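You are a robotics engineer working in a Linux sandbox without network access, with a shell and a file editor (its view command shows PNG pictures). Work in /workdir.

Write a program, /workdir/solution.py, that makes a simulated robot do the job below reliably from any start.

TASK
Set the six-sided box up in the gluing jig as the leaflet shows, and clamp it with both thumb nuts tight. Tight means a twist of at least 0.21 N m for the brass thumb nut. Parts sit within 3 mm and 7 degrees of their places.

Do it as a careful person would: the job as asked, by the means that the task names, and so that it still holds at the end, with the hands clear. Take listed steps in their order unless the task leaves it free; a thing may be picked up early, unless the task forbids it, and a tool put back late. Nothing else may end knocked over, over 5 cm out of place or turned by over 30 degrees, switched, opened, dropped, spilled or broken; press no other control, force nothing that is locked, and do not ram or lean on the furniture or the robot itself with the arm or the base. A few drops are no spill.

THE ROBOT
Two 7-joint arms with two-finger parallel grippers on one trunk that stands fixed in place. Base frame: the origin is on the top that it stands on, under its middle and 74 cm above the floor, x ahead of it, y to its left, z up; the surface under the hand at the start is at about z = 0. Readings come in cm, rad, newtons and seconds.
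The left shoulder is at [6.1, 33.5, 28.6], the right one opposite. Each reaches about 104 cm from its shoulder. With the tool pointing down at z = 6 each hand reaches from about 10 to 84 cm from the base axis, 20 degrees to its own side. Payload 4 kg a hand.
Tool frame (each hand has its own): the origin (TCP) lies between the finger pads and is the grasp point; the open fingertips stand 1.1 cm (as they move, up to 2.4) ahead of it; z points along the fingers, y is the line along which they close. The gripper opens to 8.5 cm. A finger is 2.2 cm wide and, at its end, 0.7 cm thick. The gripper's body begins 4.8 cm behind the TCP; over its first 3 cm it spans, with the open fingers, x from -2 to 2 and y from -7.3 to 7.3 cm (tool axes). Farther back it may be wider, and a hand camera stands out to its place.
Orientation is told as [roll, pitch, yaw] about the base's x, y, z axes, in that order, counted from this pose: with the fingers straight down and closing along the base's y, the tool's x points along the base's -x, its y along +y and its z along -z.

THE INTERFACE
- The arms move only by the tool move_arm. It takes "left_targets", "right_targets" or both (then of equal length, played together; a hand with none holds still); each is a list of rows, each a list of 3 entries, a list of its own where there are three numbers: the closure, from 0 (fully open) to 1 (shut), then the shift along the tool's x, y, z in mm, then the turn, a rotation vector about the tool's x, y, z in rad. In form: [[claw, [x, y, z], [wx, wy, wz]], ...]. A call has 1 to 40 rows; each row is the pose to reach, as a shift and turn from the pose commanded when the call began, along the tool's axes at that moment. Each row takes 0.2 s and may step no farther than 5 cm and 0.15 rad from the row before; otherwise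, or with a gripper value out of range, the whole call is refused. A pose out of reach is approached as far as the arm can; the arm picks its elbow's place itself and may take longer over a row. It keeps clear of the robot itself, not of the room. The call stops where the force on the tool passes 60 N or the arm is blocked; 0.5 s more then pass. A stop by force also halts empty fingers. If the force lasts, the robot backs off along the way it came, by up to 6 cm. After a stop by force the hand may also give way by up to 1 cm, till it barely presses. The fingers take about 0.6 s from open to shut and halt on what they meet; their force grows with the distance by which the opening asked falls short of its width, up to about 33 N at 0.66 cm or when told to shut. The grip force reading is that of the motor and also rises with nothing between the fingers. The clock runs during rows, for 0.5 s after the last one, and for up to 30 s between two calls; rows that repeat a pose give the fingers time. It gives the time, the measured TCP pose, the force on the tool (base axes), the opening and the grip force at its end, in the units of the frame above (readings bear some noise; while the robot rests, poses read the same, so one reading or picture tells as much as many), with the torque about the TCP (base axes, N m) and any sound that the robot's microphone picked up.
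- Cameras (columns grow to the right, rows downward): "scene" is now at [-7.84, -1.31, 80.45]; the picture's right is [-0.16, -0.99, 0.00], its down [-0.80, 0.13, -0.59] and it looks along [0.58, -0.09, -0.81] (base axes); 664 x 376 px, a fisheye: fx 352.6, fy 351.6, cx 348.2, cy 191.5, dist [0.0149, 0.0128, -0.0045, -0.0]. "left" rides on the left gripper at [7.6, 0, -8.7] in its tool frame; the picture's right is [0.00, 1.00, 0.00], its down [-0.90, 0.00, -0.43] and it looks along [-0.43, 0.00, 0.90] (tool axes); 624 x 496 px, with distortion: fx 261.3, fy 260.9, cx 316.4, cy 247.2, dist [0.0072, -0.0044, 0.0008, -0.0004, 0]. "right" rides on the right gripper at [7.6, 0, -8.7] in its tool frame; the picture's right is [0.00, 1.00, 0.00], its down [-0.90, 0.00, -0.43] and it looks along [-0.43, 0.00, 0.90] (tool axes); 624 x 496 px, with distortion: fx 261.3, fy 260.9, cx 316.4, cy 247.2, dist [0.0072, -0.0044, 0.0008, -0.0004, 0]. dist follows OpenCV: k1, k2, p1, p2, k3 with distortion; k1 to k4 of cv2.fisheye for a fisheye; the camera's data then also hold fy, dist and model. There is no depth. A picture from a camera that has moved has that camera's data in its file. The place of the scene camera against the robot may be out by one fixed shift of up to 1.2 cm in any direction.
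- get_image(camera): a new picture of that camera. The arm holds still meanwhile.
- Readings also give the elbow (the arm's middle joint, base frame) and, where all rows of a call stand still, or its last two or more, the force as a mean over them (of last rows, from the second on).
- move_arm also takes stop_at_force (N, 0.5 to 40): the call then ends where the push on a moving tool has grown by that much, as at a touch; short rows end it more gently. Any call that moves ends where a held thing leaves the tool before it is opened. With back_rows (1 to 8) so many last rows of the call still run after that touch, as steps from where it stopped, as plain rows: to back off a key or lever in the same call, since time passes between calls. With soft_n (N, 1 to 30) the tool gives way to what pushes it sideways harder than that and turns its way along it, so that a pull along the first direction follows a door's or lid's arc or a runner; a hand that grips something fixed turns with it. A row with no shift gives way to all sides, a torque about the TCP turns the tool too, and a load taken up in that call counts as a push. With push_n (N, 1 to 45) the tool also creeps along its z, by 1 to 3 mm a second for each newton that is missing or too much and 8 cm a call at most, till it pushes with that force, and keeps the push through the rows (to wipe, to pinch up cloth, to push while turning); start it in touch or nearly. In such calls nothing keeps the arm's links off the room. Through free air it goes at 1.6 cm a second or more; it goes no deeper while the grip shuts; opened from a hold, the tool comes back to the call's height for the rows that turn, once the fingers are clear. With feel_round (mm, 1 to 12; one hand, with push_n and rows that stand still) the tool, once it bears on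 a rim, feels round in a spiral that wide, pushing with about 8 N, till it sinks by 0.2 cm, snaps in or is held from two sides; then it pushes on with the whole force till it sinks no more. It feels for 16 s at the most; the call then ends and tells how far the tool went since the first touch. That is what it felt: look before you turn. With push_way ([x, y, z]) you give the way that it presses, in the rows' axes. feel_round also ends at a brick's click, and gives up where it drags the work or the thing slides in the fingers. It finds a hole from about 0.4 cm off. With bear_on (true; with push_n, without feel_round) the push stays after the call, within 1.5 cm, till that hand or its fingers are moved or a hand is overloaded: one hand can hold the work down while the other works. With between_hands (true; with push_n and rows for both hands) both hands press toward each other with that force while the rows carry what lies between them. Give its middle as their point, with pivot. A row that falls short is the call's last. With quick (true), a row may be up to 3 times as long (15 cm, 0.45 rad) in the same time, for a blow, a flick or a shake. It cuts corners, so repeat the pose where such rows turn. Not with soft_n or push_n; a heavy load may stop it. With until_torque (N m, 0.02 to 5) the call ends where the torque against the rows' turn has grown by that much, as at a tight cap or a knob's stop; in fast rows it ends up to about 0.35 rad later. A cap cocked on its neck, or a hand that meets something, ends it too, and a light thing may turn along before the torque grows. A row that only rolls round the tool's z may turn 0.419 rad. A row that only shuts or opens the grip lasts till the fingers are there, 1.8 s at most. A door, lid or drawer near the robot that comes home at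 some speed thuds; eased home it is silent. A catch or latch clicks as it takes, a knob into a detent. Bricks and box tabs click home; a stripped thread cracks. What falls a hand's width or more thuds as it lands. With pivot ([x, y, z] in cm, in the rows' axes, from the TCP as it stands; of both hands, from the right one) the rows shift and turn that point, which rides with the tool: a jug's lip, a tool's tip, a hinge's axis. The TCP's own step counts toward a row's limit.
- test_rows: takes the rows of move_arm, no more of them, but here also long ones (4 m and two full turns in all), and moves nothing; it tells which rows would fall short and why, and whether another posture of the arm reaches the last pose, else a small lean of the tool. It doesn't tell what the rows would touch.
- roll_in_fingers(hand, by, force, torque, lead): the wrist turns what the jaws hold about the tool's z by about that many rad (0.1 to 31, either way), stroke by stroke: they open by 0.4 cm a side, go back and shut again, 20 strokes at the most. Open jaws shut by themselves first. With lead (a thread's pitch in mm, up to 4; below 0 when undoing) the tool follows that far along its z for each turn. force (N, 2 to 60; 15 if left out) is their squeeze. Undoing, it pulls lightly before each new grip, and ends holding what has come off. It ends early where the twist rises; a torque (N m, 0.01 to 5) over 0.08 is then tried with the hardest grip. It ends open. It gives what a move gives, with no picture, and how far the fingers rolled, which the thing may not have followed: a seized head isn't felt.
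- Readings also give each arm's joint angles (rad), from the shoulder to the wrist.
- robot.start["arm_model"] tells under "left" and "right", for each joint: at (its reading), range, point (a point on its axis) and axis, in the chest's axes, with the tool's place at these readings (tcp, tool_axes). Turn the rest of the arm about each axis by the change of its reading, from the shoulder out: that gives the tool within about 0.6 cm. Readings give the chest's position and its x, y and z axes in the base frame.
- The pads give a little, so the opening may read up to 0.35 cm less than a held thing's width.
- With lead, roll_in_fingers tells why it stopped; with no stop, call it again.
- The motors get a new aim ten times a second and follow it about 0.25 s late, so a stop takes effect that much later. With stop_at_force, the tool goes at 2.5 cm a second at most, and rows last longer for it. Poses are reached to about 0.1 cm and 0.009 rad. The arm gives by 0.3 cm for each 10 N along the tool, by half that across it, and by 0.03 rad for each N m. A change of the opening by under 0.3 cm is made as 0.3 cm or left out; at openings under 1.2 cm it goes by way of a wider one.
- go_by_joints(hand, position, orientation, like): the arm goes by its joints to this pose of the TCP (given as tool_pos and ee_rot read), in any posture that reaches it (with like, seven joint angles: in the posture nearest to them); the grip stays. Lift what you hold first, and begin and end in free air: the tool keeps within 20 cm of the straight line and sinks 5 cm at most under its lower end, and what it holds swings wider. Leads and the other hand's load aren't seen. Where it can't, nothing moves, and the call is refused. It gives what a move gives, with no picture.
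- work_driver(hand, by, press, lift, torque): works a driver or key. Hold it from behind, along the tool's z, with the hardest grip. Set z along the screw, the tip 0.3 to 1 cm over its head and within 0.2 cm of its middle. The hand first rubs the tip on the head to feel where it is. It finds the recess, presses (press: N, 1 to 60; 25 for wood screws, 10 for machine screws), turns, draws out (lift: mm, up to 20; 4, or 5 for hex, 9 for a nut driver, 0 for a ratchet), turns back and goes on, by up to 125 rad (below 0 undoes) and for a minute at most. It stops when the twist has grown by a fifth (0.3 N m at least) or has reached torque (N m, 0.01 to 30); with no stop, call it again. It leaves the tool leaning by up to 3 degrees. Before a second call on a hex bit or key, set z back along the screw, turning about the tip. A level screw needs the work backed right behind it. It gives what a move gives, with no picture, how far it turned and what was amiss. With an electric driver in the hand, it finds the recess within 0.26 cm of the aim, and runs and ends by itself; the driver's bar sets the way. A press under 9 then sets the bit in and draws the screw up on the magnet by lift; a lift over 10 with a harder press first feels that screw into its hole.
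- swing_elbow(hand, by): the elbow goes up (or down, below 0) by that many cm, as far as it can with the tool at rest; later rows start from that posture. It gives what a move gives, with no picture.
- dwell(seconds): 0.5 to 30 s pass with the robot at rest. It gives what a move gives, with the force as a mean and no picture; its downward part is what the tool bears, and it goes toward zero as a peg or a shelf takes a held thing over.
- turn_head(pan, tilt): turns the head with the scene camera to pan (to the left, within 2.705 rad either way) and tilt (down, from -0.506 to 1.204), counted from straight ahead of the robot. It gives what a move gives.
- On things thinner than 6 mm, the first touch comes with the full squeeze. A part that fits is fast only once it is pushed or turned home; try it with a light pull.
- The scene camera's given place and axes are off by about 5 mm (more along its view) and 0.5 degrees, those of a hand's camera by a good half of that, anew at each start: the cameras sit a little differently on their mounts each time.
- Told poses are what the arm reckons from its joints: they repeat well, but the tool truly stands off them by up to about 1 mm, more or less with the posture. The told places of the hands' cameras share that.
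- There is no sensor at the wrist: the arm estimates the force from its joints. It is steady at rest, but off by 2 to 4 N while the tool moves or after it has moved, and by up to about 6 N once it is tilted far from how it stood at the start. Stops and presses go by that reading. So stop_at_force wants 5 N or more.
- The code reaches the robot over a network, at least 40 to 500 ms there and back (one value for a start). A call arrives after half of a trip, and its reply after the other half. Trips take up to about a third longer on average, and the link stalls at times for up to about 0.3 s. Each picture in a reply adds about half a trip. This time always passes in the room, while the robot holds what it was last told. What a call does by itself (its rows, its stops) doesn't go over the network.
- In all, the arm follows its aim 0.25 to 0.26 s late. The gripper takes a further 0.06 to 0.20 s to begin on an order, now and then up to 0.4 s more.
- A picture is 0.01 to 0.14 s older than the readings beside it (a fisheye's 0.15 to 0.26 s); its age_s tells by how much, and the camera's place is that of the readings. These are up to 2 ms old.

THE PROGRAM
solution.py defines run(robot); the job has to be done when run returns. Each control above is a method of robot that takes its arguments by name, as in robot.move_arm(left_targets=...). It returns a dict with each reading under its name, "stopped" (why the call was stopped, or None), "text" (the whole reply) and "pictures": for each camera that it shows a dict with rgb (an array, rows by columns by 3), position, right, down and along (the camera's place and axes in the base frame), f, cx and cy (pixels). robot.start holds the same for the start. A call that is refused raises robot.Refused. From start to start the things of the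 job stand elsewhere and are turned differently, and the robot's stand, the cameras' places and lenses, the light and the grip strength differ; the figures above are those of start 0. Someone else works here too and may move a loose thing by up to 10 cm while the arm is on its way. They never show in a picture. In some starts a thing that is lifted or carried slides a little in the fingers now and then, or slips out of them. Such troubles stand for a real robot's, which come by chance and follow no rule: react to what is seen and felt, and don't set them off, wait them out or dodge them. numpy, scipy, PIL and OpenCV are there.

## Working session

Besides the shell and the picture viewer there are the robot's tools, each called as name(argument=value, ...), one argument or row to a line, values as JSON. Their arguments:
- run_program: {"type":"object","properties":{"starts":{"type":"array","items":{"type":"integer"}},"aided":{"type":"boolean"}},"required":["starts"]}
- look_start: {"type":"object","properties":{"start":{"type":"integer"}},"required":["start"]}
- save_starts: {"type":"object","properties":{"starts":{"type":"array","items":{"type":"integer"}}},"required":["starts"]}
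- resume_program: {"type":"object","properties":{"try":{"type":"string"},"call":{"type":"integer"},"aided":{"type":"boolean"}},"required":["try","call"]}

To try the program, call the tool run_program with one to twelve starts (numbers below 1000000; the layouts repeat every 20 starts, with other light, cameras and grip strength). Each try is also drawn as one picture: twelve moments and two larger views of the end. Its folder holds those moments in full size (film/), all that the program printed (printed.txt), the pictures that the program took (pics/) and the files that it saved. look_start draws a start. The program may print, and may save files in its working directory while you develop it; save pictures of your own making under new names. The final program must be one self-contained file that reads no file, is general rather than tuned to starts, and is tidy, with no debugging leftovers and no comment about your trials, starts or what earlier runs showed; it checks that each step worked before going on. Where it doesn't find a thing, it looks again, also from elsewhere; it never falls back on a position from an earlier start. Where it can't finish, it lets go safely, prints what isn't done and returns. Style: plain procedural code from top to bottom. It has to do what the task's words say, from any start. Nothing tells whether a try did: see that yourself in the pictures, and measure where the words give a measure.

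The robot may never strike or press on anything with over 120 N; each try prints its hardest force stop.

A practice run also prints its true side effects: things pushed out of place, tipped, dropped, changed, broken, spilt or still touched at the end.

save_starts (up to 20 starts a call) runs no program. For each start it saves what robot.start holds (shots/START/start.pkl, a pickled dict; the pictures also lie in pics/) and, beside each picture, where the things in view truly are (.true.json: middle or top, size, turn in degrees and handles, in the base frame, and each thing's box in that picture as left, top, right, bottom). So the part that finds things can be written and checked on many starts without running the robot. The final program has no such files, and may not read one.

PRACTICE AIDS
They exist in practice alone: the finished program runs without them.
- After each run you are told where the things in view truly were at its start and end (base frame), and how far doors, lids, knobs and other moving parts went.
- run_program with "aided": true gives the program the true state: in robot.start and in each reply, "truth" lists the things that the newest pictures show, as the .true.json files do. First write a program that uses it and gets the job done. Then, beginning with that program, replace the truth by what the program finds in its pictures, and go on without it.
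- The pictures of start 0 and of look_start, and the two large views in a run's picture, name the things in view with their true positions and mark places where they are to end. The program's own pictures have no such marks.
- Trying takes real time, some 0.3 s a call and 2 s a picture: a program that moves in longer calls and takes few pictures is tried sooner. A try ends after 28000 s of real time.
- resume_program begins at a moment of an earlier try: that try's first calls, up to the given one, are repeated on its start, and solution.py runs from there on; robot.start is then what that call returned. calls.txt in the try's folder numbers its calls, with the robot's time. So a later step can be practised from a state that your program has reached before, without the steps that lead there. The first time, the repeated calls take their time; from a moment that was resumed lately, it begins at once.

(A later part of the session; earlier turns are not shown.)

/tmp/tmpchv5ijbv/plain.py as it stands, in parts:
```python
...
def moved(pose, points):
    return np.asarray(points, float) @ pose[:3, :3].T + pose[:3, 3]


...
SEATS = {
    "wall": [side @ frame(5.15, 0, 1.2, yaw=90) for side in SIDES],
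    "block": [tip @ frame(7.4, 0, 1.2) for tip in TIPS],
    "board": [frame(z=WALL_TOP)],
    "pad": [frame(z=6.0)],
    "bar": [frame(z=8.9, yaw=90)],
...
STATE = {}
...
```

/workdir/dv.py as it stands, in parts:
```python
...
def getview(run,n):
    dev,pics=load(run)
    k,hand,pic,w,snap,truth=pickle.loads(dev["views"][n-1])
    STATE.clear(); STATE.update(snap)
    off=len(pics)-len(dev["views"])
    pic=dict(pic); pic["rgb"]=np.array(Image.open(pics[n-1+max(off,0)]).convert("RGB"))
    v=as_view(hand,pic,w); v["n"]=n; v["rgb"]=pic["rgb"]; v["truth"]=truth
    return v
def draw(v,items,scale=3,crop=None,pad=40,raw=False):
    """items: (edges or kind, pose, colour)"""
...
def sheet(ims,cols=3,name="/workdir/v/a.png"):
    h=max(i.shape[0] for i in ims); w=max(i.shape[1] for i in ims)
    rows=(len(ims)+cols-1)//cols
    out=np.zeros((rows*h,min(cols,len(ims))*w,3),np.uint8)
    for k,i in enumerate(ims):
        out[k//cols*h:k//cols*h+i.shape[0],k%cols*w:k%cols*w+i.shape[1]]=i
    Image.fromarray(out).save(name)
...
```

```bash
cd /workdir && cat src/e_move.py
```

```text
# ---------------------------------------------------------------- choosing a grip

def grip_at(point, heading, lean, depth, width, cost=0.0):
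    """A way to hold a part: the tool's pose in the part's frame, with the point that deep between the fingertips."""
    return {"tool": tool_at(*point, heading, lean) @ frame(z=depth - fingertip(width)), "width": width,
            "cost": cost + abs(lean) / 20}


def low_grip(x, heading, lean, width, foot, cost=0.0):
    """A grip whose lowest finger corner stands at a given height."""
    return grip_at((x, 0, foot + 1.1 * abs(np.sin(np.radians(lean)))), heading, lean, 0, width, cost)


LEANS = (0, 10, -10, 20, -20, 30, -30, 40, -40, 48, -48)
# The grips with which a part can be set in the jig.
GRIPS = {
    "wall": [low_grip(x, heading, lean, 0.3, foot, abs(x) / 3 + 4 * (foot - 2.2))
             for x in (0, -1.4, 1.4) for heading in (0, 180) for lean in LEANS[:7] for foot in (2.2, 2.6)],
    "block": [grip_at((-0.45, 0, 4.5), heading, lean, 0.9, 2.6) for heading in (0, 180) for lean in LEANS[:9]],
    "board": [dict(one, tool=frame(z=0.15, yaw=side, roll=-90) @ one["tool"], cost=one["cost"] + abs(side) / 30)
              for one in (grip_at((0, 0, 4.5), heading, lean, 1.0, 0.3, abs(lean) / 5)
                          for heading in (0, 180) for lean in LEANS[:5]) for side in (0, 60, -60)],
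    "pad": [low_grip(0, heading, lean, 3.55, 1.2) for heading in range(0, 360, 30) for lean in LEANS[:5]],
    "bar": [low_grip(x, heading, lean, 2.6, 0.25, abs(x) / 1.5)
            for x in (0, -1.5, 1.5, -3, 3) for heading in (0, 180) for lean in LEANS[:7]],
    "nut": [low_grip(0, heading, 0, 2.9, 0.35) for heading in range(0, 360, 30)],
}
# Further grips, good enough to move a part to another place on the bench.
SHIFTING_GRIPS = {
    "block": [grip_at((-0.5, 0, 4.3), heading, lean, 1.2, width, cost) for lean in LEANS
              for heading, width, cost in ((0, 2.6, 0), (180, 2.6, 0), (90, 2.8, 0.5), (270, 2.8, 0.5))],
    "pad": [low_grip(0, heading, lean, 3.55, 1.2) for heading in range(0, 360, 30) for lean in LEANS[:9]],
    "bar": [low_grip(x, heading, lean, 2.6, 0.25, abs(x) / 1.5)
            for x in (0, -2.5, 2.5, -5, 5) for heading in (0, 180) for lean in LEANS],
    "nut": [low_grip(0, heading, lean, 2.9, 0.3) for heading in range(0, 360, 30) for lean in LEANS],
}
SYMMETRIES = {
    "wall": [frame(), frame(yaw=180)],
    "block": [frame()],
    "board": [frame(yaw=yaw) @ side for yaw in range(0, 360, 60) for side in (frame(), frame(z=0.3, roll=180))],
    "pad": [frame(yaw=yaw) for yaw in range(0, 360, 60)],
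    "bar": [frame(), frame(yaw=180)],
    "nut": [frame(), frame(yaw=180)],
}
SPARE = 1.4         # how much wider than a part the fingers open around it
HOVER = 7.0         # how high over its grip the hand takes its last look


def reach_cost(hand, pose, width, boxes):
    """What speaks against coming straight down to a pose, or None where it can't be done."""
    if pose[2, 2] > -0.55:
        return None
    low = posture(hand, pose)
    high = None if low is None else posture(hand, raised(pose, HOVER))
    if high is None or np.abs(low - high).max() > 0.7:
        return None
    rooms = [hand_room(raised(pose, lift), width + SPARE, boxes) for lift in (0, 1.5, 3, 5)]
    least = min(*rooms, hand_room(raised(pose, HOVER), 8.5, boxes), arm_room(hand, low), arm_room(hand, high))
    if least < 0.1 or arms_apart(hand, pose, low) < 1:
        return None
    return 6 * max(0, 0.9 - least) + 3 * max(0, abs(low[6]) - 2.3) + 0.05 * abs(low[6] - joints(hand)[6])


def plan(hand, parts, goals, grips):
    """The best part to take, the grip to take it with and the goal to bring it to, or None."""
    best, arrivals = None, {}
    for grip in sorted(grips, key=lambda one: one["cost"]):
        if best and grip["cost"] > best["cost"]:
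            break
        for part in parts:
            pose = part @ grip["tool"]
            cost = None if abs(pose[2, 1]) > 0.3 else reach_cost(hand, pose, grip["width"], obstacles(without=part))
            if cost is None:
                continue
            for number, goal in enumerate(goals):
                key = id(grip), number
                if key not in arrivals:
                    arrivals[key] = reach_cost(hand, goal @ grip["tool"], grip["width"], obstacles())
                if arrivals[key] is not None and (best is None or grip["cost"] + cost + arrivals[key] < best["cost"]):
                    best = {"cost": grip["cost"] + cost + arrivals[key], "part": part, "grip": grip, "goal": goal}
    return best


def free_places(kind):
    """Yields, place by place, the poses in which a part could stand free on the bench within easy reach."""
    hand, boxes = HAND[kind], obstacles()
    shoulder = moved(inv(STATE[hand]["jig"]), STATE["chest"] + STATE["model"][hand]["point"][1])
    places = grid(np.arange(-20, 25, 4), np.arange(-52, 40, 4))
    ease = np.abs(norm(places[:, :2] - shoulder[:2], axis=1) - 42) + 0.3 * np.abs(places[:, 1] - shoulder[1])
    for place in places[np.argsort(ease)]:
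        poses = [frame(*place, yaw=yaw) for yaw in range(0, 360, 30)]
        poses = [pose for pose in poses if distance(skin(placed(pose, BOXES[kind]), 1.5), boxes).min() > 2.5]
        if poses:
            yield poses


def plan_shift(kind, goals):
    """A way to move a part to a place from which it can be brought to one of the goals, or None."""
    for poses in itertools.islice(free_places(kind), 6):
        handy = [pose for pose in poses if plan(HAND[kind], [pose], goals, GRIPS[kind])]
        for hand in (HAND[kind], OTHER[HAND[kind]]):
            move = plan(hand, STATE["loose"][kind], handy, SHIFTING_GRIPS[kind])
            if move:
                return dict(move, hand=hand)
    return None


# ---------------------------------------------------------------- picking up and setting down

def forget(kind, part):
    STATE["loose"][kind] = [one for one in STATE["loose"][kind] if one is not part]


def look_again(views, kind, part):
    """The pose of a loose part in close pictures, or None if it is no longer about there."""
    shifts, guesses, middle = grid(span(0.6, 0.1), span(0.6, 0.1)), [part], middle_of(kind, part)
    for turn in (0, -4, 4) + ((180, 176, 184) if kind == "block" else ()):
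        guess = frame(*middle, yaw=turn) @ frame(*-middle) @ part
        scores = sum(scan(view, thinned(EDGES[kind]), guess, shifts) for view in views)
        guesses.append(frame(*shifts[scores.argmax()]) @ guess)
    pose, support, _ = max((fit(views, EDGES[kind], guess, ON_BENCH, obstacles(without=part), TINT[kind])
                            for guess in guesses), key=lambda one: one[1])
    return pose if support > 0.5 else None


def pick(hand, kind, part, grip):
    """Looks at a part from close by, grips it and lifts it. Tells whether it is in the hand."""
    above, views = raised(part @ grip["tool"], HOVER), []
    set_opening(hand, 8.5)
    if grip["width"] < 1:
        facing = heading_of(above[:, 1])
        if travel(hand, sighting(hand, middle_of(kind, part), 21, (facing, facing + 180), (10, 0, 20, -25, -40), 20)):
            views.append(look(hand))
    if not travel(hand, above):
        grip["cost"] += 1
        return False
    found = look_again(views + [look(hand)], kind, part)
    forget(kind, part)
    STATE["lost"] = part[:3, 3]
    if found is not None and kind == "block" and gap(found, part)[1] > 90:
        STATE["loose"][kind].append(found)
    elif found is not None:
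        load = {"kind": kind, "width": grip["width"], "origin": found}
        return take_hold(hand, found @ grip["tool"], dict(load, grip=inv(grip["tool"])))
    return False


def take_hold(hand, pose, load):
    """Comes straight down to a pose, grips what is there and lifts it. Tells whether it is in the hand."""
    set_opening(hand, load["width"] + SPARE)
    if slide(hand, raised(pose, HOVER - 2)) or slide(hand, pose, 0.5, stop_at_force=10):
        slide(hand, raised(pose, HOVER))
        return False
    set_opening(hand, 0)
    offset = (inv(pose) @ tool(hand))[:3, 3] * [1, 0, 1]
    STATE[hand]["load"] = dict(load, grip=frame(*-offset) @ load["grip"])
    if not still_held(hand):
        let_go(hand)
        return False
    slide(hand, raised(pose, 2), 0.7)
    slide(hand, raised(pose, HOVER))
    return still_held(hand)


def find_in_fingers(hand, view):
    """The held part's pose as a picture shows it, where it may have slid in the fingers, or None."""
    load, own = STATE[hand]["load"], view["hand"] == hand
    edges, at = EDGES[load["kind"]], tool_of(view) if own else tool(hand)
    pivot, expected, spin = at @ frame(z=1.5), at @ load["grip"], 3 if load["kind"] == "pad" else 0
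    cover = [] if own else placed(at, swollen(fingers(0.3), 0.15))
    loose = 0.3, 0.05, 0.3, 0, 3, spin
    pose, support, _ = fit([view], edges, expected, (0.06, 0.04, 0.03, 0, 0.5, spin) if own else loose, cover, None, pivot)
    if support < 0.85 and not (own and load["width"] < 1):
        tilted, least = [pivot @ frame(pitch=tilt) @ inv(pivot) @ expected for tilt in span(24, 2)], support + 0.08
        for _, guess in best_match(view, edges, tilted, grid(span(1.2, 0.1), [0], span(1.6, 0.1)) @ at[:3, :3].T)[:3]:
            other, better, _ = fit([view], edges, guess, loose, cover, None, pivot)
            if better > max(least, support):
                pose, support = other, better
    return pose if support > 0.5 else None


def measure_grip(hand, view):
    """Takes over the grip that a picture shows. The other hand's picture counts only for a plain slide."""
    load, pose = STATE[hand]["load"], find_in_fingers(hand, view)
    if pose is None:
        return False
    if view["hand"] == hand:
        load["grip"] = inv(tool_of(view)) @ pose
        return True
    grip = inv(tool(hand)) @ pose
    grip[1, 3] = load["grip"][1, 3]
    off = gap(grip, load["grip"])
    if off[0] > 0.25 or off[1] > 1.5:
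        load["grip"] = grip
    return True


def jig_in(view):
    """Where a close picture shows the jig, which takes up the arm's small errors in this posture."""
    load = STATE[view["hand"]]["load"]
    cover = obstacles() + placed(tool_of(view) @ load["grip"], BOXES[load["kind"]])
    pose, support, _ = fit([view], JIG_EDGES, np.eye(4), (0.1, 0.1, 0, 0, 0, 0.2), cover, reaches=(3, 2, 1.5))
    return pose if support > 0.5 else np.eye(4)


def holding(hand, part):
    """The tool's pose that brings the held part to a pose."""
    return part @ inv(STATE[hand]["load"]["grip"])


def short_of(hand, goal):
    """How far the held part stands above its goal."""
    return tool(hand)[2, 3] - holding(hand, goal)[2, 3]


def let_go(hand, rise=HOVER):
    load, STATE[hand]["load"] = STATE[hand]["load"], None
    set_opening(hand, load["width"] + SPARE)
    slide(hand, raised(aim(hand), rise))


def feel_for_seat(hand, centre, half_turns, breadth):
    """Presses the held part lightly on what stopped it and rubs it round a spiral. Tells whether it sank."""
    start = aim(hand)
    slide(hand, raised(start, -0.2), 0.1)
    level = tool(hand)[2, 3]
    pressed = frame(*(centre - start)[:2, 3], min(-0.2, level - 0.22 - start[2, 3])) @ start
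    along = np.cross(centre[:3, 1], (0, 0, 1))[:2], centre[:2, 1]
    for half_turn in half_turns:
        turns = np.linspace(half_turn, half_turn + 1, 5 + half_turn)[1:] - 0.5
        offsets = (0.06 + 0.035 * turns)[:, None] * np.c_[np.sin(np.pi * turns), breadth * np.cos(np.pi * turns)] @ along
        if play(hand, [frame(*offset) @ pressed for offset in offsets]):
            return False
        if tool(hand)[2, 3] < level - 0.12:
            slide(hand, frame(*(tool(hand) - aim(hand))[:2, 3]) @ aim(hand))
            return True
    return False


def lower_into(hand, goal, outward, entry):
    """Brings the held part down beside its seat, in to the entry and then home. Tells whether it felt home."""
    thin, half_turns = STATE[hand]["load"]["width"] < 1, iter(range(10))
    above = holding(hand, raised(goal, entry + 0.3))
    beside = frame(*outward) @ above
    if slide(hand, raised(beside, 1.2), 1.0, stop_at_force=10) or \
            play(hand, line(aim(hand), beside, 0.4) + line(beside, above, 0.15), stop_at_force=10):
        return False
    for _ in range(7):
        before, here = short_of(hand, goal), aim(hand)
        depth = here[2, 3] - holding(hand, goal)[2, 3] + 0.12
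        first = raised(here, -min(depth, 0.55))
        play(hand, line(here, first, 0.08) + line(first, raised(here, -depth), 0.16), stop_at_force=7 if thin else 10)
        short = short_of(hand, goal)
        if not still_held(hand):
            return False
        if short < 0.22 or before - 0.15 < short < max(0.35, 0.42 * entry):
            return True
        if short > min(before - 0.15, entry - 0.5) and not feel_for_seat(hand, above, half_turns, 0.5 if thin else 1):
            return False
    return False


def set_down(hand, goal):
    """Carries the held part to a free place, lowers it till it rests and lets go. Tells whether that worked."""
    kind = STATE[hand]["load"]["kind"]
    if not travel(hand, holding(hand, raised(goal, 4))):
        return False
    measure_grip(hand, look(hand))
    lower_into(hand, goal, (0, 0), 1.4)
    if not still_held(hand):
        return False
    let_go(hand)
    STATE["loose"][kind].append(goal)
    return True


def empty_hands():
    """Puts back what a hand still holds, and notes where a part was lost that it holds no more."""
    for hand in OTHER:
        load = STATE[hand]["load"]
        if load and still_held(hand):
            slide(hand, raised(aim(hand), 3), 0.7)
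            set_down(hand, load["origin"])
        if STATE[hand]["load"]:
            STATE["lost"] = tool(hand)[:3, 3]
            let_go(hand, 3)
```

```bash
cd /workdir && cat src/f_job.py && cat src/dev.py && cat build.sh && cat dv.py && cat t3.py && cat lo.sh ed.py
```

```text
# ---------------------------------------------------------------- the leaflet's steps

# How far above its seat a part begins to enter it.
ENTRY = {"wall": 1.4, "block": 3.4, "pad": 0.7, "bar": 2.3, "nut": 0.3}
LEAD, THREAD_START, TIGHT = 0.125, 0.8, 0.42
BOARD_SIDE, BOARD_SLOPE = 30, 52


def make_room(kind):
    """Parks the hand that is not at work; for a thin part, it goes where its camera sees over the jig from the side."""
    hand = OTHER[HAND[kind]]
    pose = sighting(hand, (0, 0, 15), 32, (90, 100, 110), (-30,), 38) if kind in ("wall", "board") else None
    if pose is None:
        park(hand)
    elif gap(tool(hand), pose)[0] > 1:
        park(HAND[kind])
        set_opening(hand, 8.5)
        travel(hand, pose)


def check_seat(view, kind, seat, within=0.42):
    """The part's pose if the picture shows it in its seat, else None."""
    slack = (0.2, 0.2, within * 0.4, 2, 2, 0 if kind == "nut" else 4)
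    pose, support, _ = fit([view], EDGES[kind], seat, slack, obstacles(without=seat), TINT[kind])
    off = norm(middle_of(kind, pose) - middle_of(kind, seat)), gap(pose, seat)[1]
    return pose if support > 0.5 and off[0] < within and off[1] < 6 else None


def confirm(kind, number, seat):
    """Looks from up to three places whether a part sits in its seat, and notes it if it does."""
    hand, facing, found = HAND[kind], heading_of(seat[:, 1]), None
    set_opening(hand, 8.5)
    if kind not in ("wall", "board"):
        found = check_seat(look(hand), kind, seat)
    poses = [sighting(hand, middle_of(kind, seat), 23, facing + turn + np.array([0, 15, -15]), (-10, 5), 25)
             for turn in (0, 180, 40, 220)]
    for pose in sorted((pose for pose in poses if pose is not None), key=lambda pose: gap(tool(hand), pose)[1])[:3]:
        if found is None and travel(hand, pose):
            found = check_seat(look(hand), kind, seat)
    if found is not None:
        STATE["seated"][kind][number] = found
    return found is not None


def fetch(kind, goals):
    """Gets a loose part into the hand with a grip that suits one of the goals. Gives that goal, or None."""
    for _ in range(5):
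        empty_hands()
        if missing(kind) > 0:
            search(kind)
        make_room(kind)
        move = plan(HAND[kind], STATE["loose"][kind], goals, GRIPS[kind])
        if move and pick(HAND[kind], kind, move["part"], move["grip"]):
            return move["goal"]
        if move is None:
            move = plan_shift(kind, goals) if kind in SHIFTING_GRIPS else None
            if move is None:
                STATE["loose"][kind] = []
                return None
            if park(OTHER[move["hand"]]) and pick(move["hand"], kind, move["part"], move["grip"]):
                set_down(move["hand"], move["goal"])
    return None


def show_wall(hand, goal):
    """Holds a wall up with its face to the other hand's camera, to measure how it sits in the fingers."""
    poses = [holding(hand, frame(0, 0, 12.5, yaw=yaw)) for yaw in (0, 180)]
    angles = posture(hand, holding(hand, goal))
    if travel(hand, poses[with_wrist_at(hand, poses, 0 if angles is None else angles[6])]):
        measure_grip(hand, look(OTHER[hand]))


def insert(hand, goal):
    """Measures the grip over the seat and lowers the held part in, several times if need be. Tells whether it is in."""
    kind = STATE[hand]["load"]["kind"]
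    in_ring = kind in ("wall", "block")
    outward = 0.45 * goal[:2, 3] / norm(goal[:2, 3]) if in_ring else np.zeros(2)
    for _ in range(3):
        if kind == "wall":
            show_wall(hand, goal)
        if not travel(hand, holding(hand, frame(*outward) @ raised(goal, HOVER if in_ring else 5))):
            return False
        view = look(hand)
        measure_grip(hand, view)
        there = jig_in(view) @ goal
        if lower_into(hand, there, outward, ENTRY[kind]) and (kind != "nut" or start_thread(hand)):
            return True
        slide(hand, raised(aim(hand), max(ENTRY[kind] + 2 - short_of(hand, goal), 1)), 0.7)
        if not still_held(hand):
            return False
    return False


def set_part(kind, number):
    """One try at bringing a loose part to a seat, where it is gripped again if it sits badly. Tells whether it sits."""
    hand, seat = HAND[kind], SEATS[kind][number]
    goal = fetch(kind, [seat @ turn for turn in SYMMETRIES[kind]])
    for _ in range(3):
        if goal is None or not insert(hand, goal):
            break
        pose, load = aim(hand), STATE[hand]["load"]
        let_go(hand)
        if confirm(kind, number, goal):
            return True
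        STATE["lost"] = seat[:3, 3]
        if not (travel(hand, raised(pose, HOVER)) and take_hold(hand, pose, load)):
            break
    return False


def with_wrist_at(hand, poses, angle):
    """Of several poses of the tool, the one that the last joint takes nearest to an angle."""
    postures = [posture(hand, pose) for pose in poses]
    return int(np.argmin([99 if angles is None else abs(angles[6] - angle) for angles in postures]))


def start_thread(hand):
    """Turns the held nut onto its thread under a light push. Tells whether it then stands a light pull."""
    start = aim(hand) @ STATE[hand]["load"]["grip"]
    turns = np.linspace(0, min(4.5, joints(hand)[6] + 2.4), 36)[1:]
    play(hand, [holding(hand, raised(start, -LEAD * turn / (2 * np.pi)) @ frame(yaw=-np.degrees(turn)))
                for turn in turns])
    here, level = aim(hand), tool(hand)[2, 3]
    play(hand, line(here, raised(here, 0.9), 0.08), stop_at_force=7)
    if tool(hand)[2, 3] > level + 0.45:
        return False
    slide(hand, raised(here, 0.1), 0.2)
    return True


def set_nut(number):
    """One try at starting a loose nut on its stud. Tells whether it is on the thread."""
    hand, seat = HAND["nut"], raised(SEATS["nut"][number], THREAD_START)
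    if fetch("nut", [seat @ turn for turn in SYMMETRIES["nut"]]) is None:
        return False
    goals = [seat @ frame(yaw=yaw) for yaw in range(0, 360, 30)]
    if not insert(hand, goals[with_wrist_at(hand, [holding(hand, goal) for goal in goals], 2)]):
        return False
    let_go(hand, 4)
    STATE["seated"]["nut"][number] = seat
    return True


def tighten(number):
    """Rolls a nut down its stud till the twist has risen twice running. Tells whether it is then tight on the bar."""
    hand, seat, grip = HAND["nut"], SEATS["nut"][number], GRIPS["nut"][0]
    poses = [seat @ frame(yaw=yaw) @ grip["tool"] for yaw in range(0, 360, 30)]
    pose, rises = poses[with_wrist_at(hand, poses, 1.2)], 0
    for _ in range(8):
        if not travel(hand, raised(pose, 5)):
            return False
        set_opening(hand, 8.5)
        found = check_seat(look(hand), "nut", STATE["seated"]["nut"][number], 0.6)
        if found is None:
            return False
        STATE["seated"]["nut"][number] = frame(*seat[:2, 3], found[2, 3])
        height = found[2, 3] - seat[2, 3]
        if rises >= 2:
            return height < 0.3
        set_opening(hand, grip["width"] + SPARE)
        if slide(hand, frame(*(found - seat)[:2, 3], max(height, 0.05)) @ pose, 0.5, stop_at_force=10):
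            return False
        while rises < 2 and "twist" in (
                command("roll_in_fingers", hand=hand, by=14, force=15, torque=TIGHT, lead=10 * LEAD) or ""):
            rises += 1
        STATE[hand].update(aim=None, astray=True)
        set_opening(hand, grip["width"] + SPARE)
        slide(hand, raised(aim(hand), 4))
    return False


def board_leaning(slope, foot):
    """The board's pose as it leans at a slope on the far wall, with its foot that far from the jig's middle."""
    return frame(yaw=BOARD_SIDE) @ frame(-foot, 0, WALL_TOP, pitch=-slope) @ frame(5.3, yaw=90)


def lay_board():
    """Stands the board on the far wall and lowers it like a lid on the lower finger."""
    hand, start = HAND["board"], board_leaning(BOARD_SLOPE, 5.05)
    goal = fetch("board", [start @ turn for turn in SYMMETRIES["board"]])
    if goal is None:
        return False
    for _ in range(3):
        if not travel(hand, holding(hand, raised(goal, 5))):
            return False
        measure_grip(hand, look(OTHER[hand]))
        slide(hand, holding(hand, raised(goal, 1.5)), 0.5, stop_at_force=10)
        slide(hand, holding(hand, raised(goal, 0.03)), 0.2, stop_at_force=7)
        if short_of(hand, goal) < 0.3:
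            break
    else:
        return False
    STATE[hand]["load"], opening = None, 2.4
    set_opening(hand, opening)
    side, pose = frame(yaw=BOARD_SIDE), aim(hand)
    lower = -np.sign(pose[2, 1])
    poses = []
    for share in np.linspace(0, 1, 36)[1:]:
        slope = np.radians(np.interp(share, [0, 1], [BOARD_SLOPE - 6, 4.5]))
        edge = moved(side, (10.6 * np.cos(slope) - np.interp(share, [0, 1], [5.1, 5.33]), 0, WALL_TOP + 10.6 * np.sin(slope)))
        rest = np.array([0, lower * opening / 2, fingertip(opening) - np.interp(share, [0, 1], [1.7, 0.3])])
        poses.append(frame(*edge - moved(pose, rest)) @ pose)
    play(hand, line(pose, poses[0], 0.3) + poses, stop_at_force=10)
    slide(hand, frame(*moved(side, (1.5, 0, 0))) @ aim(hand), 0.2)
    slide(hand, raised(aim(hand), HOVER))
    STATE["lost"] = np.zeros(3)
    return confirm("board", 0, SEATS["board"][0])


def set_up():
    """Finds the jig, calibrates both cameras on it and finds the parts. Tells whether the jig was found."""
    for hand in OTHER:
        pose = tool_at(32, 36 if hand == "left" else -36, 33, 180)
        jump(hand, pose, posture(hand, pose))
    jig = find_jig("left")
    if jig is None:
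        return False
    for hand in OTHER:
        STATE[hand]["jig"] = jig
    STATE["fixed"] = JIG_BOXES + ROOM_BOXES + placed(frame(16), LEAFLET_BOXES)
    if not (calibrate("left") and park("left") and calibrate("right")):
        return False
    STATE["fixed"] = JIG_BOXES + ROOM_BOXES + find_leaflet("right")
    for hand in ("right", "left"):
        survey(hand, [kind for kind in SEATS if HAND[kind] == hand])
    return True


def work():
    """Does the leaflet's steps in their order. Tells which one could not be done, or None."""
    if not set_up():
        return "finding the jig"
    for kind in SEATS:
        for number in range(len(SEATS[kind])):
            tries = (lay_board() if kind == "board" else set_nut(number) if kind == "nut" else set_part(kind, number)
                     for _ in range(4))
            if not any(tries):
                return f"setting {kind} {number + 1} in its place"
    for number in (0, 1, 0):
        if not (tighten(number) or tighten(number)):
            return f"tightening nut {number + 1}"
    return None


def run(robot):
    begin(robot)
    undone = work()
    empty_hands()
    for hand in OTHER:
        park(hand)
    print(f"Not done: {undone} and the steps after it." if undone else "The box is set up and both nuts are tight.")


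# ---- dev only
import pickle, time, os
np.set_printoptions(precision=2, suppress=True, linewidth=200)
DEV = {"calls": 0, "log": [], "npic": 0, "t0": time.process_time(), "truth": {}}
def _p6(T):
    e = Rotation.from_matrix(T[:3, :3]).as_euler("xyz", degrees=True)
    return "(%.2f %.2f %.2f | %.1f %.1f %.1f)" % (*T[:3, 3], *e)
def _say(*a):
    with open("log.txt", "a") as f: print("[%d %.0fs]" % (DEV["calls"], STATE["reading"]["time"]), *a, file=f)
def _snap():
    return {k: v for k, v in STATE.items() if k != "robot"}
def _wrap(name, show):
    inner = globals()[name]
    def outer(*a, **k):
        out = inner(*a, **k)
        text = show(out, *a, **k)
        if text: _say(name, text)
        return out
    globals()[name] = outer
def _truth(r):
    for t in r.get("truth") or []:
        pass
    if r.get("truth"): DEV["truth"] = r["truth"]
_command = command
def command(control, **arguments):
    out = _command(control, **arguments)
    if not (out or "").startswith("refused"): DEV["calls"] += 1
    r = STATE["reading"]
    h = arguments.get("hand") or ("left" if "left_targets" in arguments else "right")
    DEV["log"].append((DEV["calls"], control, {k: v for k, v in arguments.items() if "targets" not in k}, r["time"], h, _p6(tool(h)), r[h + "_force"], r[h + "_width"], np.round(r[h + "_joint angles"], 2).tolist(), out))
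    extra = [l for l in r["text"].split("\n") if l != out and not l.startswith(("time", "left_", "right_", "chest", "head", "left joints", "right joints", "truth"))]
    if out or extra: _say(control, h, _p6(tool(h)), r[h + "_force"], r[h + "_ft_torque"], r[h + "_width"], (out or "").replace("stopped in ", "").replace("the force on the tool changed by as much as was asked", "touch")[:60], extra or "")
    return out
def look(hand):
    r = STATE["robot"].get_image(camera=hand)
    DEV["calls"] += 1; DEV["npic"] += 1
    _truth(r)
    v = as_view(hand, r["pictures"][hand], reading(hand, "width"))
    v["n"] = DEV["npic"]
    for h in OTHER:
        if STATE[h]["load"] and r.get("truth"):
            k = STATE[h]["load"]["kind"]
            at = STATE[h]["jig"] @ tool(h) @ STATE[h]["load"]["grip"]
            mid = middle_of(k, at)
            t = min(r["truth"], key=lambda t: norm(np.array(t["centre"]) - mid))
            _say("TRUE held", t["name"], "off in part axes", (np.array(t["centre"]) - mid) @ at[:3, :3], "tilt", t["tilt"], "yaw", t["yaw"], "believed", _p6(at))
    pic = {k: x for k, x in r["pictures"][hand].items() if k != "rgb"}
    DEV.setdefault("views", []).append(pickle.dumps((v["n"], hand, pic, reading(hand, "width"), _snap(), r.get("truth"))))
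    return v
_fit = fit
def fit(views, edges, pose, *a, **k):
    out = _fit(views, edges, pose, *a, **k)
    DEV["last"] = (views[0].get("n"), out[1], out[0], pose)
    return out
def _last(): return "pic %s support %.2f at %s" % (DEV["last"][0], DEV["last"][1], _p6(DEV["last"][2]))
_wrap("find_jig", lambda o, h: _last())
_wrap("find_leaflet", lambda o, h: _last())
_wrap("calibrate", lambda o, h: "%s %s %s jig %s mount %s" % (h, o, _last(), _p6(STATE[h]["jig"]), _p6(STATE[h]["mount_error"])))
_wrap("spot", lambda o, v, kind, *a: "pic %s %s %s" % (v.get("n"), kind, " ".join("%.2f%s" % (s, _p6(p)) for s, p in o)) if o else "")
_wrap("plan_shift", lambda o, kind, *a: "%s %s cost %.1f goal %s" % (kind, o["hand"], o["cost"], _p6(o["goal"])) if o else kind + " NONE")
_wrap("work", lambda o: "RESULT %s" % o)
_wrap("feel_for_seat", lambda o, h, c, *a: "%s at %s" % (o, (inv(c) @ tool(h))[:3, 3]))
_wrap("insert", lambda o, h, g: "%s" % o)
_wrap("set_down", lambda o, h, g: "%s" % o)
_wrap("tighten", lambda o, n: "%s" % o)
_wrap("look_again", lambda o, v, kind, part: "%s %s -> %s moved %.2f %.1f" % (kind, _last(), _p6(o), *gap(part, o)) if o is not None else "NONE " + _last())
_wrap("pick", lambda o, h, kind, part, grip: "%s %s %s width %.2f part %s grip %s" % (h, kind, o, reading(h, "width"), _p6(part), _p6(grip["tool"] @ DOWN)))
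_wrap("travel", lambda o, h, p: "" if o or p is None else "FAILED %s to %s" % (h, _p6(p)))
_wrap("lower_into", lambda o, h, goal, *a: "%s off %s force %s" % (o, _p6(inv(goal) @ tool(h) @ STATE[h]["load"]["grip"]), reading(h, "force")))
_wrap("start_thread", lambda o, h: "%s %s %s" % (o, _p6(tool(h)), reading(h, "force")))
_wrap("check_seat", lambda o, v, kind, seat, *a: "%s %s %s off %s" % (kind, o is not None, _last(), _p6(inv(seat) @ DEV["last"][2])))
_measure = measure_grip
def measure_grip(hand, view):
    before = STATE[hand]["load"]["grip"]
    out = _measure(hand, view)
    _say("measure_grip", view["hand"], out, "pic", view.get("n"), "support %.2f" % DEV["last"][1], "change in part frame", _p6(inv(before) @ STATE[hand]["load"]["grip"]))
    return out
_wrap("jig_in", lambda o, v: _last())
def _marked(name):
    inner = globals()[name]
    def outer(*a):
        DEV.setdefault("marks", {})[DEV["calls"]] = pickle.dumps(_snap())
        _say("MARK", name, *[x for x in a if isinstance(x, (str, int))])
        return inner(*a)
    globals()[name] = outer
for _n in ("set_part", "set_nut", "lay_board", "tighten", "search"): _marked(_n)
RESUME = None
def _resume(robot):
    import glob
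    marks = pickle.load(open("/workdir/runs/%s/dev.pkl" % RESUME[0], "rb"))["marks"]
    STATE.clear(); STATE.update(pickle.loads(marks[RESUME[1]]), robot=robot)
    DEV["calls"] = RESUME[1]
_run = run
def run(robot):
    global begin, set_up
    if RESUME:
        begin, set_up = _resume, lambda: True
    try:
        _run(robot)
    finally:
        _say("cpu %.0f" % (time.process_time() - DEV["t0"]))
        pickle.dump({k: DEV.get(k) for k in ("log", "views", "marks")}, open("dev.pkl", "wb"))
def from_view(robot, run, n):
    import glob
    dev = pickle.load(open(glob.glob("/workdir/runs/%03d_*/dev.pkl" % run)[0], "rb"))
    STATE.clear(); STATE.update(pickle.loads(dev["views"][n-1])[4], robot=robot)
def _dump():
    pickle.dump({k: DEV.get(k) for k in ("log", "views", "marks")}, open("dev.pkl", "wb"))
#!/bin/sh
# build.sh            plain
# build.sh dev [run call]
cd /workdir/src; cat [a-h]_*.py > ../solution.py
if [ -n "$1" ]; then cat dev.py >> ../solution.py; fi
if [ -n "$3" ]; then echo "RESUME = (\"$2\", $3)" >> ../solution.py; fi
if [ -n "$4" ]; then cat $4 >> ../solution.py; fi
cd ..; python3 -m py_compile solution.py
import pickle, glob, sys, os, json
import numpy as np, cv2
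from PIL import Image
import importlib.util
src = "".join(open(f).read() for f in sorted(glob.glob("/workdir/src/[a-h]_*.py")))
import tempfile; _d=tempfile.mkdtemp(); open(_d+"/plain.py","w").write(src)
sys.path.insert(0,_d)
import plain as S
from plain import *
np.set_printoptions(precision=2, suppress=True, linewidth=200)
def p6(T):
    e = Rotation.from_matrix(T[:3, :3]).as_euler("xyz", degrees=True)
    return "(%.2f %.2f %.2f | %.1f %.1f %.1f)" % (*T[:3, 3], *e)
def P(x,y,z,r,p,w): return frame(x,y,z,w,p,r)
_cache={}
def rundir(run):
    return sorted(glob.glob("/workdir/runs/%03d_*"%run))[0] if isinstance(run,int) else run
def load(run):
    if run not in _cache:
        d=rundir(run)
        dev=pickle.load(open(d+"/dev.pkl","rb"))
        pics=[f for f in sorted(glob.glob(d+"/pics/*.png"), key=lambda f:int(os.path.basename(f).split("_")[0])) if not os.path.basename(f).startswith("000")]
        _cache[run]=(dev,pics)
    return _cache[run]
def getview(run,n):
    dev,pics=load(run)
    k,hand,pic,w,snap,truth=pickle.loads(dev["views"][n-1])
    STATE.clear(); STATE.update(snap)
    off=len(pics)-len(dev["views"])
    pic=dict(pic); pic["rgb"]=np.array(Image.open(pics[n-1+max(off,0)]).convert("RGB"))
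    v=as_view(hand,pic,w); v["n"]=n; v["rgb"]=pic["rgb"]; v["truth"]=truth
    return v
def draw(v,items,scale=3,crop=None,pad=40,raw=False):
    """items: (edges or kind, pose, colour)"""
    im=cv2.resize(v["rgb"],None,fx=scale,fy=scale,interpolation=cv2.INTER_CUBIC)
    allp=[]
    for e,pose,c in items:
        e=EDGES[e] if isinstance(e,str) else e
        rows=turned(inv(eye(v))@pose,e)
        px,ac,shown=in_sight(v,rows[:,:3],rows); shown&=~hidden(np.zeros(3),rows[:,:3],v["fingers"])
        allp.append(px)
        if not raw:
            for p in px[shown]:
                cv2.circle(im,(int((p[0]+.5)*scale),int((p[1]+.5)*scale)),1,c,-1)
    if crop is None and allp:
        a=np.vstack(allp); lo=np.maximum(a.min(0)-pad,0); hi=np.minimum(a.max(0)+pad,v["rgb"].shape[1::-1])
        crop=(*lo,*hi)
    if crop is not None and crop!="all":
        x0,y0,x1,y1=[int(c*scale) for c in crop]; im=im[y0:y1,x0:x1]
    im=np.ascontiguousarray(im)
    cv2.putText(im,str(v["n"]),(4,16),0,0.6,(255,255,0),2)
    return im
def sheet(ims,cols=3,name="/workdir/v/a.png"):
    h=max(i.shape[0] for i in ims); w=max(i.shape[1] for i in ims)
    rows=(len(ims)+cols-1)//cols
    out=np.zeros((rows*h,min(cols,len(ims))*w,3),np.uint8)
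    for k,i in enumerate(ims):
        out[k//cols*h:k//cols*h+i.shape[0],k%cols*w:k%cols*w+i.shape[1]]=i
    Image.fromarray(out).save(name)
G,R,B=(0,255,0),(255,0,255),(0,200,255)
def getmark(run,call):
    dev,_=load(run); STATE.clear(); STATE.update(pickle.loads(dev["marks"][call]))
def setlog(run,call):
    """put the arms as they stood after a call"""
    dev,_=load(run); r=STATE["reading"]=dict(STATE["reading"])
    for c,control,args,t,h,pose,force,w,j,out in dev["log"]:
        if c<=call:
            T=P(*[float(x) for x in pose.strip("()").replace("|","").split()]); told=STATE[h]["jig"]@T
            r[h+'_tool_pos']=told[:3,3]; r[h+'_ee_rot']=Rotation.from_matrix((told@DOWN)[:3,:3]).as_euler('xyz'); r[h+'_joint angles']=j; r[h+"_width"]=w; STATE[h]['aim']=None
import sys,pickle,types,time,glob,json
from dv import *
NAME={'small wall board':'wall','red corner block':'block','six-sided bottom board':'board','pressing pad':'pad','green clamp bar':'bar','brass thumb nut':'nut'}
def truth(s):
    seen={}
    for f in glob.glob(f'shots/{s}/pics/*.true.json'):
        for t in json.load(open(f))['things']: seen[(t['name'],tuple(t['centre']))]=t
    b=[t for t in seen.values() if t['name'].startswith('six')][0]['centre']; J=frame(b[0]+4,b[1]-33.5)
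    L={k:[] for k in SEATS}
    for t in seen.values():
        k=NAME.get(t['name'])
        if not k: continue
        T=inv(J)@frame(*t['centre'][:2],yaw=t['yaw'])
        L[k].append(T@{'wall':frame(z=.6),'block':frame(.52),'pad':frame(yaw=30),'board':frame(z=5.9,yaw=90,roll=90)@frame(z=-.15)}.get(k,frame()))
    return J,L
def setup(s):
    d=pickle.load(open(f'shots/{s}/start.pkl','rb')); begin(types.SimpleNamespace(start=d))
    J,L=truth(s)
    for h in OTHER: STATE[h]['jig']=J
    STATE['fixed']=JIG_BOXES+ROOM_BOXES+placed(frame(16,{18:7,4:-2,6:-2,15:-2,9:2,14:2}.get(s,0)),LEAFLET_BOXES)
    for k in L: STATE['loose'][k]=L[k]
    return J,L
def put(h,pose):
    told=STATE[h]['jig']@pose; r=STATE['reading']=dict(STATE['reading'])
    r[h+'_tool_pos']=told[:3,3]; r[h+'_ee_rot']=Rotation.from_matrix((told@DOWN)[:3,:3]).as_euler('xyz'); r[h+'_joint angles']=posture(h,pose); STATE[h]['aim']=None
def stand(h,watching):
    side=1 if h=='left' else -1
    put(h,sighting(h,(0,0,15),32,-side*np.array([90,100,110]),(-30,),38) if watching else inv(STATE[h]['jig'])@tool_at(32,36*side,33,180))
    put(OTHER[h],inv(STATE[h]['jig'])@tool_at(32,-36*side,33,180))
if __name__=="__main__":
  for s in map(int,sys.argv[1:]):
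    J,L=setup(s); t=time.time(); txt=""
    for kind in SEATS:
        txt+=" "+kind+":"
        for n,seat in enumerate(SEATS[kind]):
            if not STATE['loose'][kind]: txt+=" ?"; continue
            st=board_leaning(BOARD_SLOPE,5.05) if kind=="board" else seat
            h=HAND[kind]; goals=[st@u for u in SYMMETRIES[kind]]
            stand(OTHER[h], kind in("wall","board"))
            m=plan(h,STATE['loose'][kind],goals,GRIPS[kind])
            if m is None:
                m=plan_shift(kind,goals) if kind in SHIFTING_GRIPS else None
                p=m['part'] if m else STATE['loose'][kind][0]; txt+=" %s(%.0f,%.0f,%.0f)"%("S%s%.1f"%(m['hand'][0],m['cost']) if m else "XXX",*(J@p)[:2,3],np.degrees(np.arctan2(p[1,0],p[0,0])))
            else:
                p=m['part']; txt+=" %.1f"%m['cost']
            forget(kind,p); STATE['seated'][kind][n]=seat
    print(s,"(%.0f,%.0f)"%tuple(J[:2,3]),txt,"t=%.0f"%(time.time()-t),flush=True)
#!/bin/sh
# lo.sh run_start from to [exclude]
awk -v a=$2 -v b=$3 '{n=substr($1,2)+0; if(n>=a&&n<=b)print}' runs/$1/log.txt | grep -vE "jig_in|${4:-XXXX}" | sed 's/change in part frame/chg/; s/off in part axes/off/; s/small wall board/wall/; s/red corner block/block/; s/ believed.*//; s/ [0-9]*s\]/]/; s/move_arm/mv/; s/(\(left\|right\) hand): //; s/support/sup/; s/\. The.*//; s/-0\.0\b/0/g; s/\b0\.0\b/0/g' | cut -c1-165
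def sub(path, old, new, cnt=1):
    s=open("/workdir/src/"+path).read()
    assert old in s, (path, old)
    open("/workdir/src/"+path,"w").write(s.replace(old,new,cnt))
```

```bash
cd /workdir && ls runs/016_start41 runs/016_start41/film | head -40; ./lo.sh 016_start41 390 470 | head -70
```

```text
runs/016_start41:
calls.txt
dev.pkl
film
film.png
log.txt
pics
printed.txt
solution.py

runs/016_start41/film:
00_0s.png
01_45s.png
02_83s.png
03_134s.png
04_194s.png
05_280s.png
06_392s.png
07_542s.png
08_756s.png
09_887s.png
10_1037s.png
11_1169s.png
[392] check_seat board False pic 74 sup 0.84 at (0.22 0.08 6.27 | 0.5 -5.6 0.6) off (0.22 0.08 0.57 | 0.5 -5.6 0.6)
[392] MARK lay_board
[392] MARK search board
[431] MARK lay_board
[431] MARK search board
```

View /workdir/start0/pics/000_scene.png

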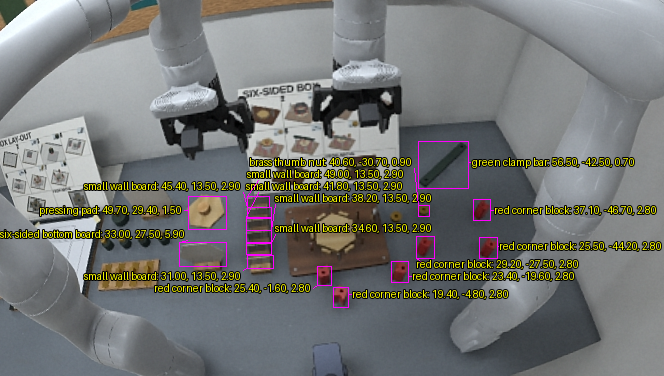

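```bash
cd /workdir && for s in 40 41 42 43 46 49 50; do echo == $s; grep -n "MARK lay_board" runs/016_start$s/log.txt | head -1; a=$(grep "MARK lay_board" runs/016_start$s/log.txt | head -1 | sed 's/\[\([0-9]*\) .*/\1/'); ./lo.sh 016_start$s $((a+1)) $((a+40)) "MARK|pad" | head -14; done
```

```text
== 40
137:[322 805s] MARK lay_board
[328] look_again board pic 65 sup 0.55 at (-4.06 33.48 5.90 | 89.4 0 91.8) -> (-4.19 33.49 5.90 | 89.9 -0.1 89.9) moved 0.05 0.1
[334] pick left board True width 0.27 part (-4.22 33.53 5.91 | 89.9 0 90.0) grip (0.00 5.94 0.15 | -90.0 0 0)
[336] TRUE held six-sided bottom board off [0.08 0.02 0.1 ] tilt 52 yaw 30.0
[336] measure_grip right True pic 67 sup 0.75 chg (0.32 -0.03 0.00 | 0 0 0.1)
[345] check_seat board True pic 68 sup 0.58 at (0.06 -0.03 5.67 | -1.1 -0.3 0.3) off (0.06 -0.03 -0.03 | -1.1 -0.3 0.3)
[358] measure_grip left True pic 70 sup 0.79 chg (0.06 -0.01 0.03 | 0 0.1 -0.1)
[361] mv left (0.01 0.04 10.36 | -179.8 -0.2 -59.9) [-0.3, -0.5, 1.0] [0.04, 0.05, 0.01] 3.57 row 10 touch; the commanded pose now lies on th 
== 41
153:[365 801s] MARK lay_board
[370] look_again board pic 69 sup 0.52 at (-4.13 33.48 5.89 | 89.5 -0.1 91.5) -> (-4.22 33.51 5.88 | 89.9 -0.1 90.0) moved 0.02 0.3
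[376] pick left board True width 0.27 part (-4.22 33.49 5.89 | 90.0 0 90.2) grip (0.00 5.94 0.15 | -90.0 0 0)
[378] TRUE held six-sided bottom board off [-0.09 -0.    0.02] tilt 52 yaw 30.0
[378] measure_grip right True pic 71 sup 0.70 chg (0.28 0.01 0.00 | 0 0 0)
[387] check_seat board False pic 72 sup 0.56 at (0.40 -0.06 6.33 | -4.0 -1.4 1.4) off (0.40 -0.06 0.63 | -4.0 -1.4 1.4)
[389] check_seat board False pic 73 sup 0.66 at (0.17 -0.13 6.14 | 2.4 -8.1 -0.3) off (0.17 -0.13 0.44 | 2.4 -8.1 -0.3)
[392] check_seat board False pic 74 sup 0.84 at (0.22 0.08 6.27 | 0.5 -5.6 0.6) off (0.22 0.08 0.57 | 0.5 -5.6 0.6)
== 42
144:[334 846s] MARK lay_board
[339] look_again board pic 67 sup 0.57 at (-4.02 33.44 5.90 | 89.5 0 91.8) -> (-4.15 33.46 5.90 | 90.0 -0.1 89.9) moved 0.06 0.2
[345] pick left board True width 0.27 part (-4.18 33.51 5.91 | 90.0 0 90.0) grip (0.00 5.94 0.15 | -90.0 0 0)
[347] TRUE held six-sided bottom board off [-0.02 -0.14  0.03] tilt 52 yaw 30.0
[347] measure_grip right True pic 69 sup 0.83 chg (0.00 0.00 0.00 | 0 0 0)
[356] check_seat board True pic 70 sup 0.94 at (0.25 0.08 5.91 | -0.1 -2.5 -0.1) off (0.25 0.08 0.21 | -0.1 -2.5 -0.1)
[367] measure_grip left True pic 72 sup 0.79 chg (0.02 -0.08 0.01 | 0.1 0.1 -0.5)
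[370] lower_into True off (0.02 -0.04 -0.02 | 0.5 0 0.2) force [0.9, 0.6, 1.0]
[370] insert True
== 43
147:[332 834s] MARK lay_board
[338] look_again board pic 70 sup 0.51 at (-4.21 33.52 5.91 | 89.5 0.1 91.9) -> (-4.35 33.52 5.95 | 89.9 0 90.0) moved 0.09 0
[344] pick left board True width 0.28 part (-4.27 33.55 5.91 | 89.9 0 90.0) grip (0.00 5.94 0.15 | -90.0 0 0)
[346] TRUE held six-sided bottom board off [ 0.03 -0.06 -0.07] tilt 52 yaw 29.0
[346] measure_grip right True pic 72 sup 0.78 chg (0.00 0.00 0.00 | 0 0 0)
[355] check_seat board True pic 73 sup 1.00 at (0.07 0.05 5.78 | -0.9 -0.8 -0.2) off (0.07 0.05 0.08 | -0.9 -0.8 -0.2)
[366] measure_grip left True pic 75 sup 0.69 chg (0.05 0.04 -0.02 | 0.2 0.1 -0.2)
[369] lower_into True off (0.00 -0.03 -0.07 | -0.1 0.2 -0.3) force [0, 4.4, 1.0]
[369] insert True
== 46
148:[355 801s] MARK lay_board
[361] look_again board pic 67 sup 0.34 at (-4.06 33.14 5.89 | 90.2 0.1 94.0) -> (-4.17 33.38 5.93 | 90.1 0 89.9) moved 0.10 0.2
[367] pick left board True width 0.29 part (-4.21 33.46 5.89 | 90.0 0.1 90.1) grip (0.00 5.94 0.15 | 90.0 0 180.0)
[370] TRUE held six-sided bottom board off [ 0.12 -0.12 -0.06] tilt 128 yaw 29.0
[370] measure_grip right True pic 69 sup 0.83 chg (0.00 0.00 0.00 | 0 0 0)
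[379] check_seat board True pic 70 sup 1.00 at (-0.05 -0.03 5.86 | -0.8 -0.6 -0.1) off (-0.05 -0.03 0.16 | -0.8 -0.6 -0.1)
[391] measure_grip left True pic 72 sup 0.69 chg (0.06 -0.03 -0.01 | 0.2 0.4 0.4)
[394] lower_into True off (0.02 0.02 -0.06 | 0 0.1 -0.1) force [0.6, -2.3, 2.2]
[394] insert True
== 49
143:[328 842s] MARK lay_board
[334] look_again board pic 66 sup 0.54 at (-4.33 33.49 5.92 | 90.5 0 92.1) -> (-4.19 33.51 5.93 | 90.0 0.1 89.9) moved 0.03 0.2
[340] pick left board True width 0.28 part (-4.18 33.52 5.91 | 90.0 0 90.0) grip (0.00 5.94 0.15 | 90.0 0 180.0)
[343] TRUE held six-sided bottom board off [ 0.01 -0.11  0.03] tilt 128 yaw 30.0
[343] measure_grip right True pic 68 sup 0.86 chg (0.00 0.00 0.00 | 0 0 0)
[352] check_seat board True pic 69 sup 1.00 at (0.01 0.03 5.79 | -0.7 -0.7 0.1) off (0.01 0.03 0.09 | -0.7 -0.7 0.1)
[365] measure_grip left True pic 71 sup 0.78 chg (-0.03 0.01 0.02 | 0 0.2 0.4)
[368] lower_into True off (0.04 -0.02 -0.05 | -0.1 0.1 0.2) force [-0.2, 0.1, -1.2]
[368] insert True
== 50
154:[328 843s] MARK lay_board
[334] look_again board pic 68 sup 0.41 at (-3.93 33.17 5.92 | 89.4 0 92.2) -> (-4.02 33.47 5.90 | 89.9 0.1 90.0) moved 0.04 1.0
[340] pick left board True width 0.29 part (-4.06 33.48 5.90 | 89.9 0 91.0) grip (0.00 5.94 0.15 | -90.0 0 0)
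[342] TRUE held six-sided bottom board off [-0.01  0.07  0.07] tilt 52 yaw 29.0
[342] measure_grip right True pic 70 sup 0.95 chg (0.50 -0.11 -0.00 | 0 0 0.1)
[351] check_seat board True pic 71 sup 0.61 at (0.07 0.02 5.65 | -1.6 -1.2 0.9) off (0.07 0.02 -0.05 | -1.6 -1.2 0.9)
[362] measure_grip left True pic 73 sup 0.84 chg (0.07 -0.12 0.03 | 0.1 0.1 0.2)
[365] mv left (-0.02 -0.01 10.06 | -180.0 -0.2 -60.1) [-0.4, 3.3, 0.6] [-0.31, -0.25, 0.02] 3.6 row 11 touch; the commanded pose now lies on th 
```

```bash
cd /workdir && cat > x.py <<'E'
from dv import *
ims=[]
for run,n in (("runs/016_start40",68),("runs/016_start41",72),("runs/016_start41",74),("runs/016_start50",71),("runs/016_start42",70),("runs/016_start43",73)):
    v=getview(run,n)
    for t in v["truth"]:
        if t["name"].startswith("six"):
            J=STATE[v["hand"]]["jig"]; print(run,n,moved(inv(J),t["centre"]),t["tilt"],t["yaw"], {k:x for k,x in t.items() if k not in("name","centre","tilt","yaw","box")})
    ims.append(draw(v,[("board",SEATS["board"][0],G)],2))
sheet(ims)
E
python3 x.py
```

```text
runs/016_start40 68 [0.79 0.05 6.5 ] 17 17.0 {'size': [10.6, 12.2, 0.3], 'foot_top_z': [4.5, 8.6]}
runs/016_start41 72 [0.21 0.08 6.32] 8 31.0 {'size': [10.6, 12.2, 0.3], 'foot_top_z': [5.1, 7.4]}
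runs/016_start41 74 [0.21 0.08 6.32] 8 31.0 {'size': [10.6, 12.2, 0.3], 'foot_top_z': [5.1, 7.4]}
runs/016_start50 71 [ 1.01 -0.17  6.28] 18 40.0 {'size': [10.6, 12.2, 0.3], 'foot_top_z': [3.7, 9.0]}
runs/016_start42 70 [ 0.25 -0.04  6.18] 7 30.0 {'size': [10.6, 12.2, 0.3], 'foot_top_z': [5.1, 7.3]}
runs/016_start43 73 [0.   0.01 5.89] 0 30.0 {'size': [10.6, 12.2, 0.3], 'foot_top_z': [5.7, 6.0]}
```

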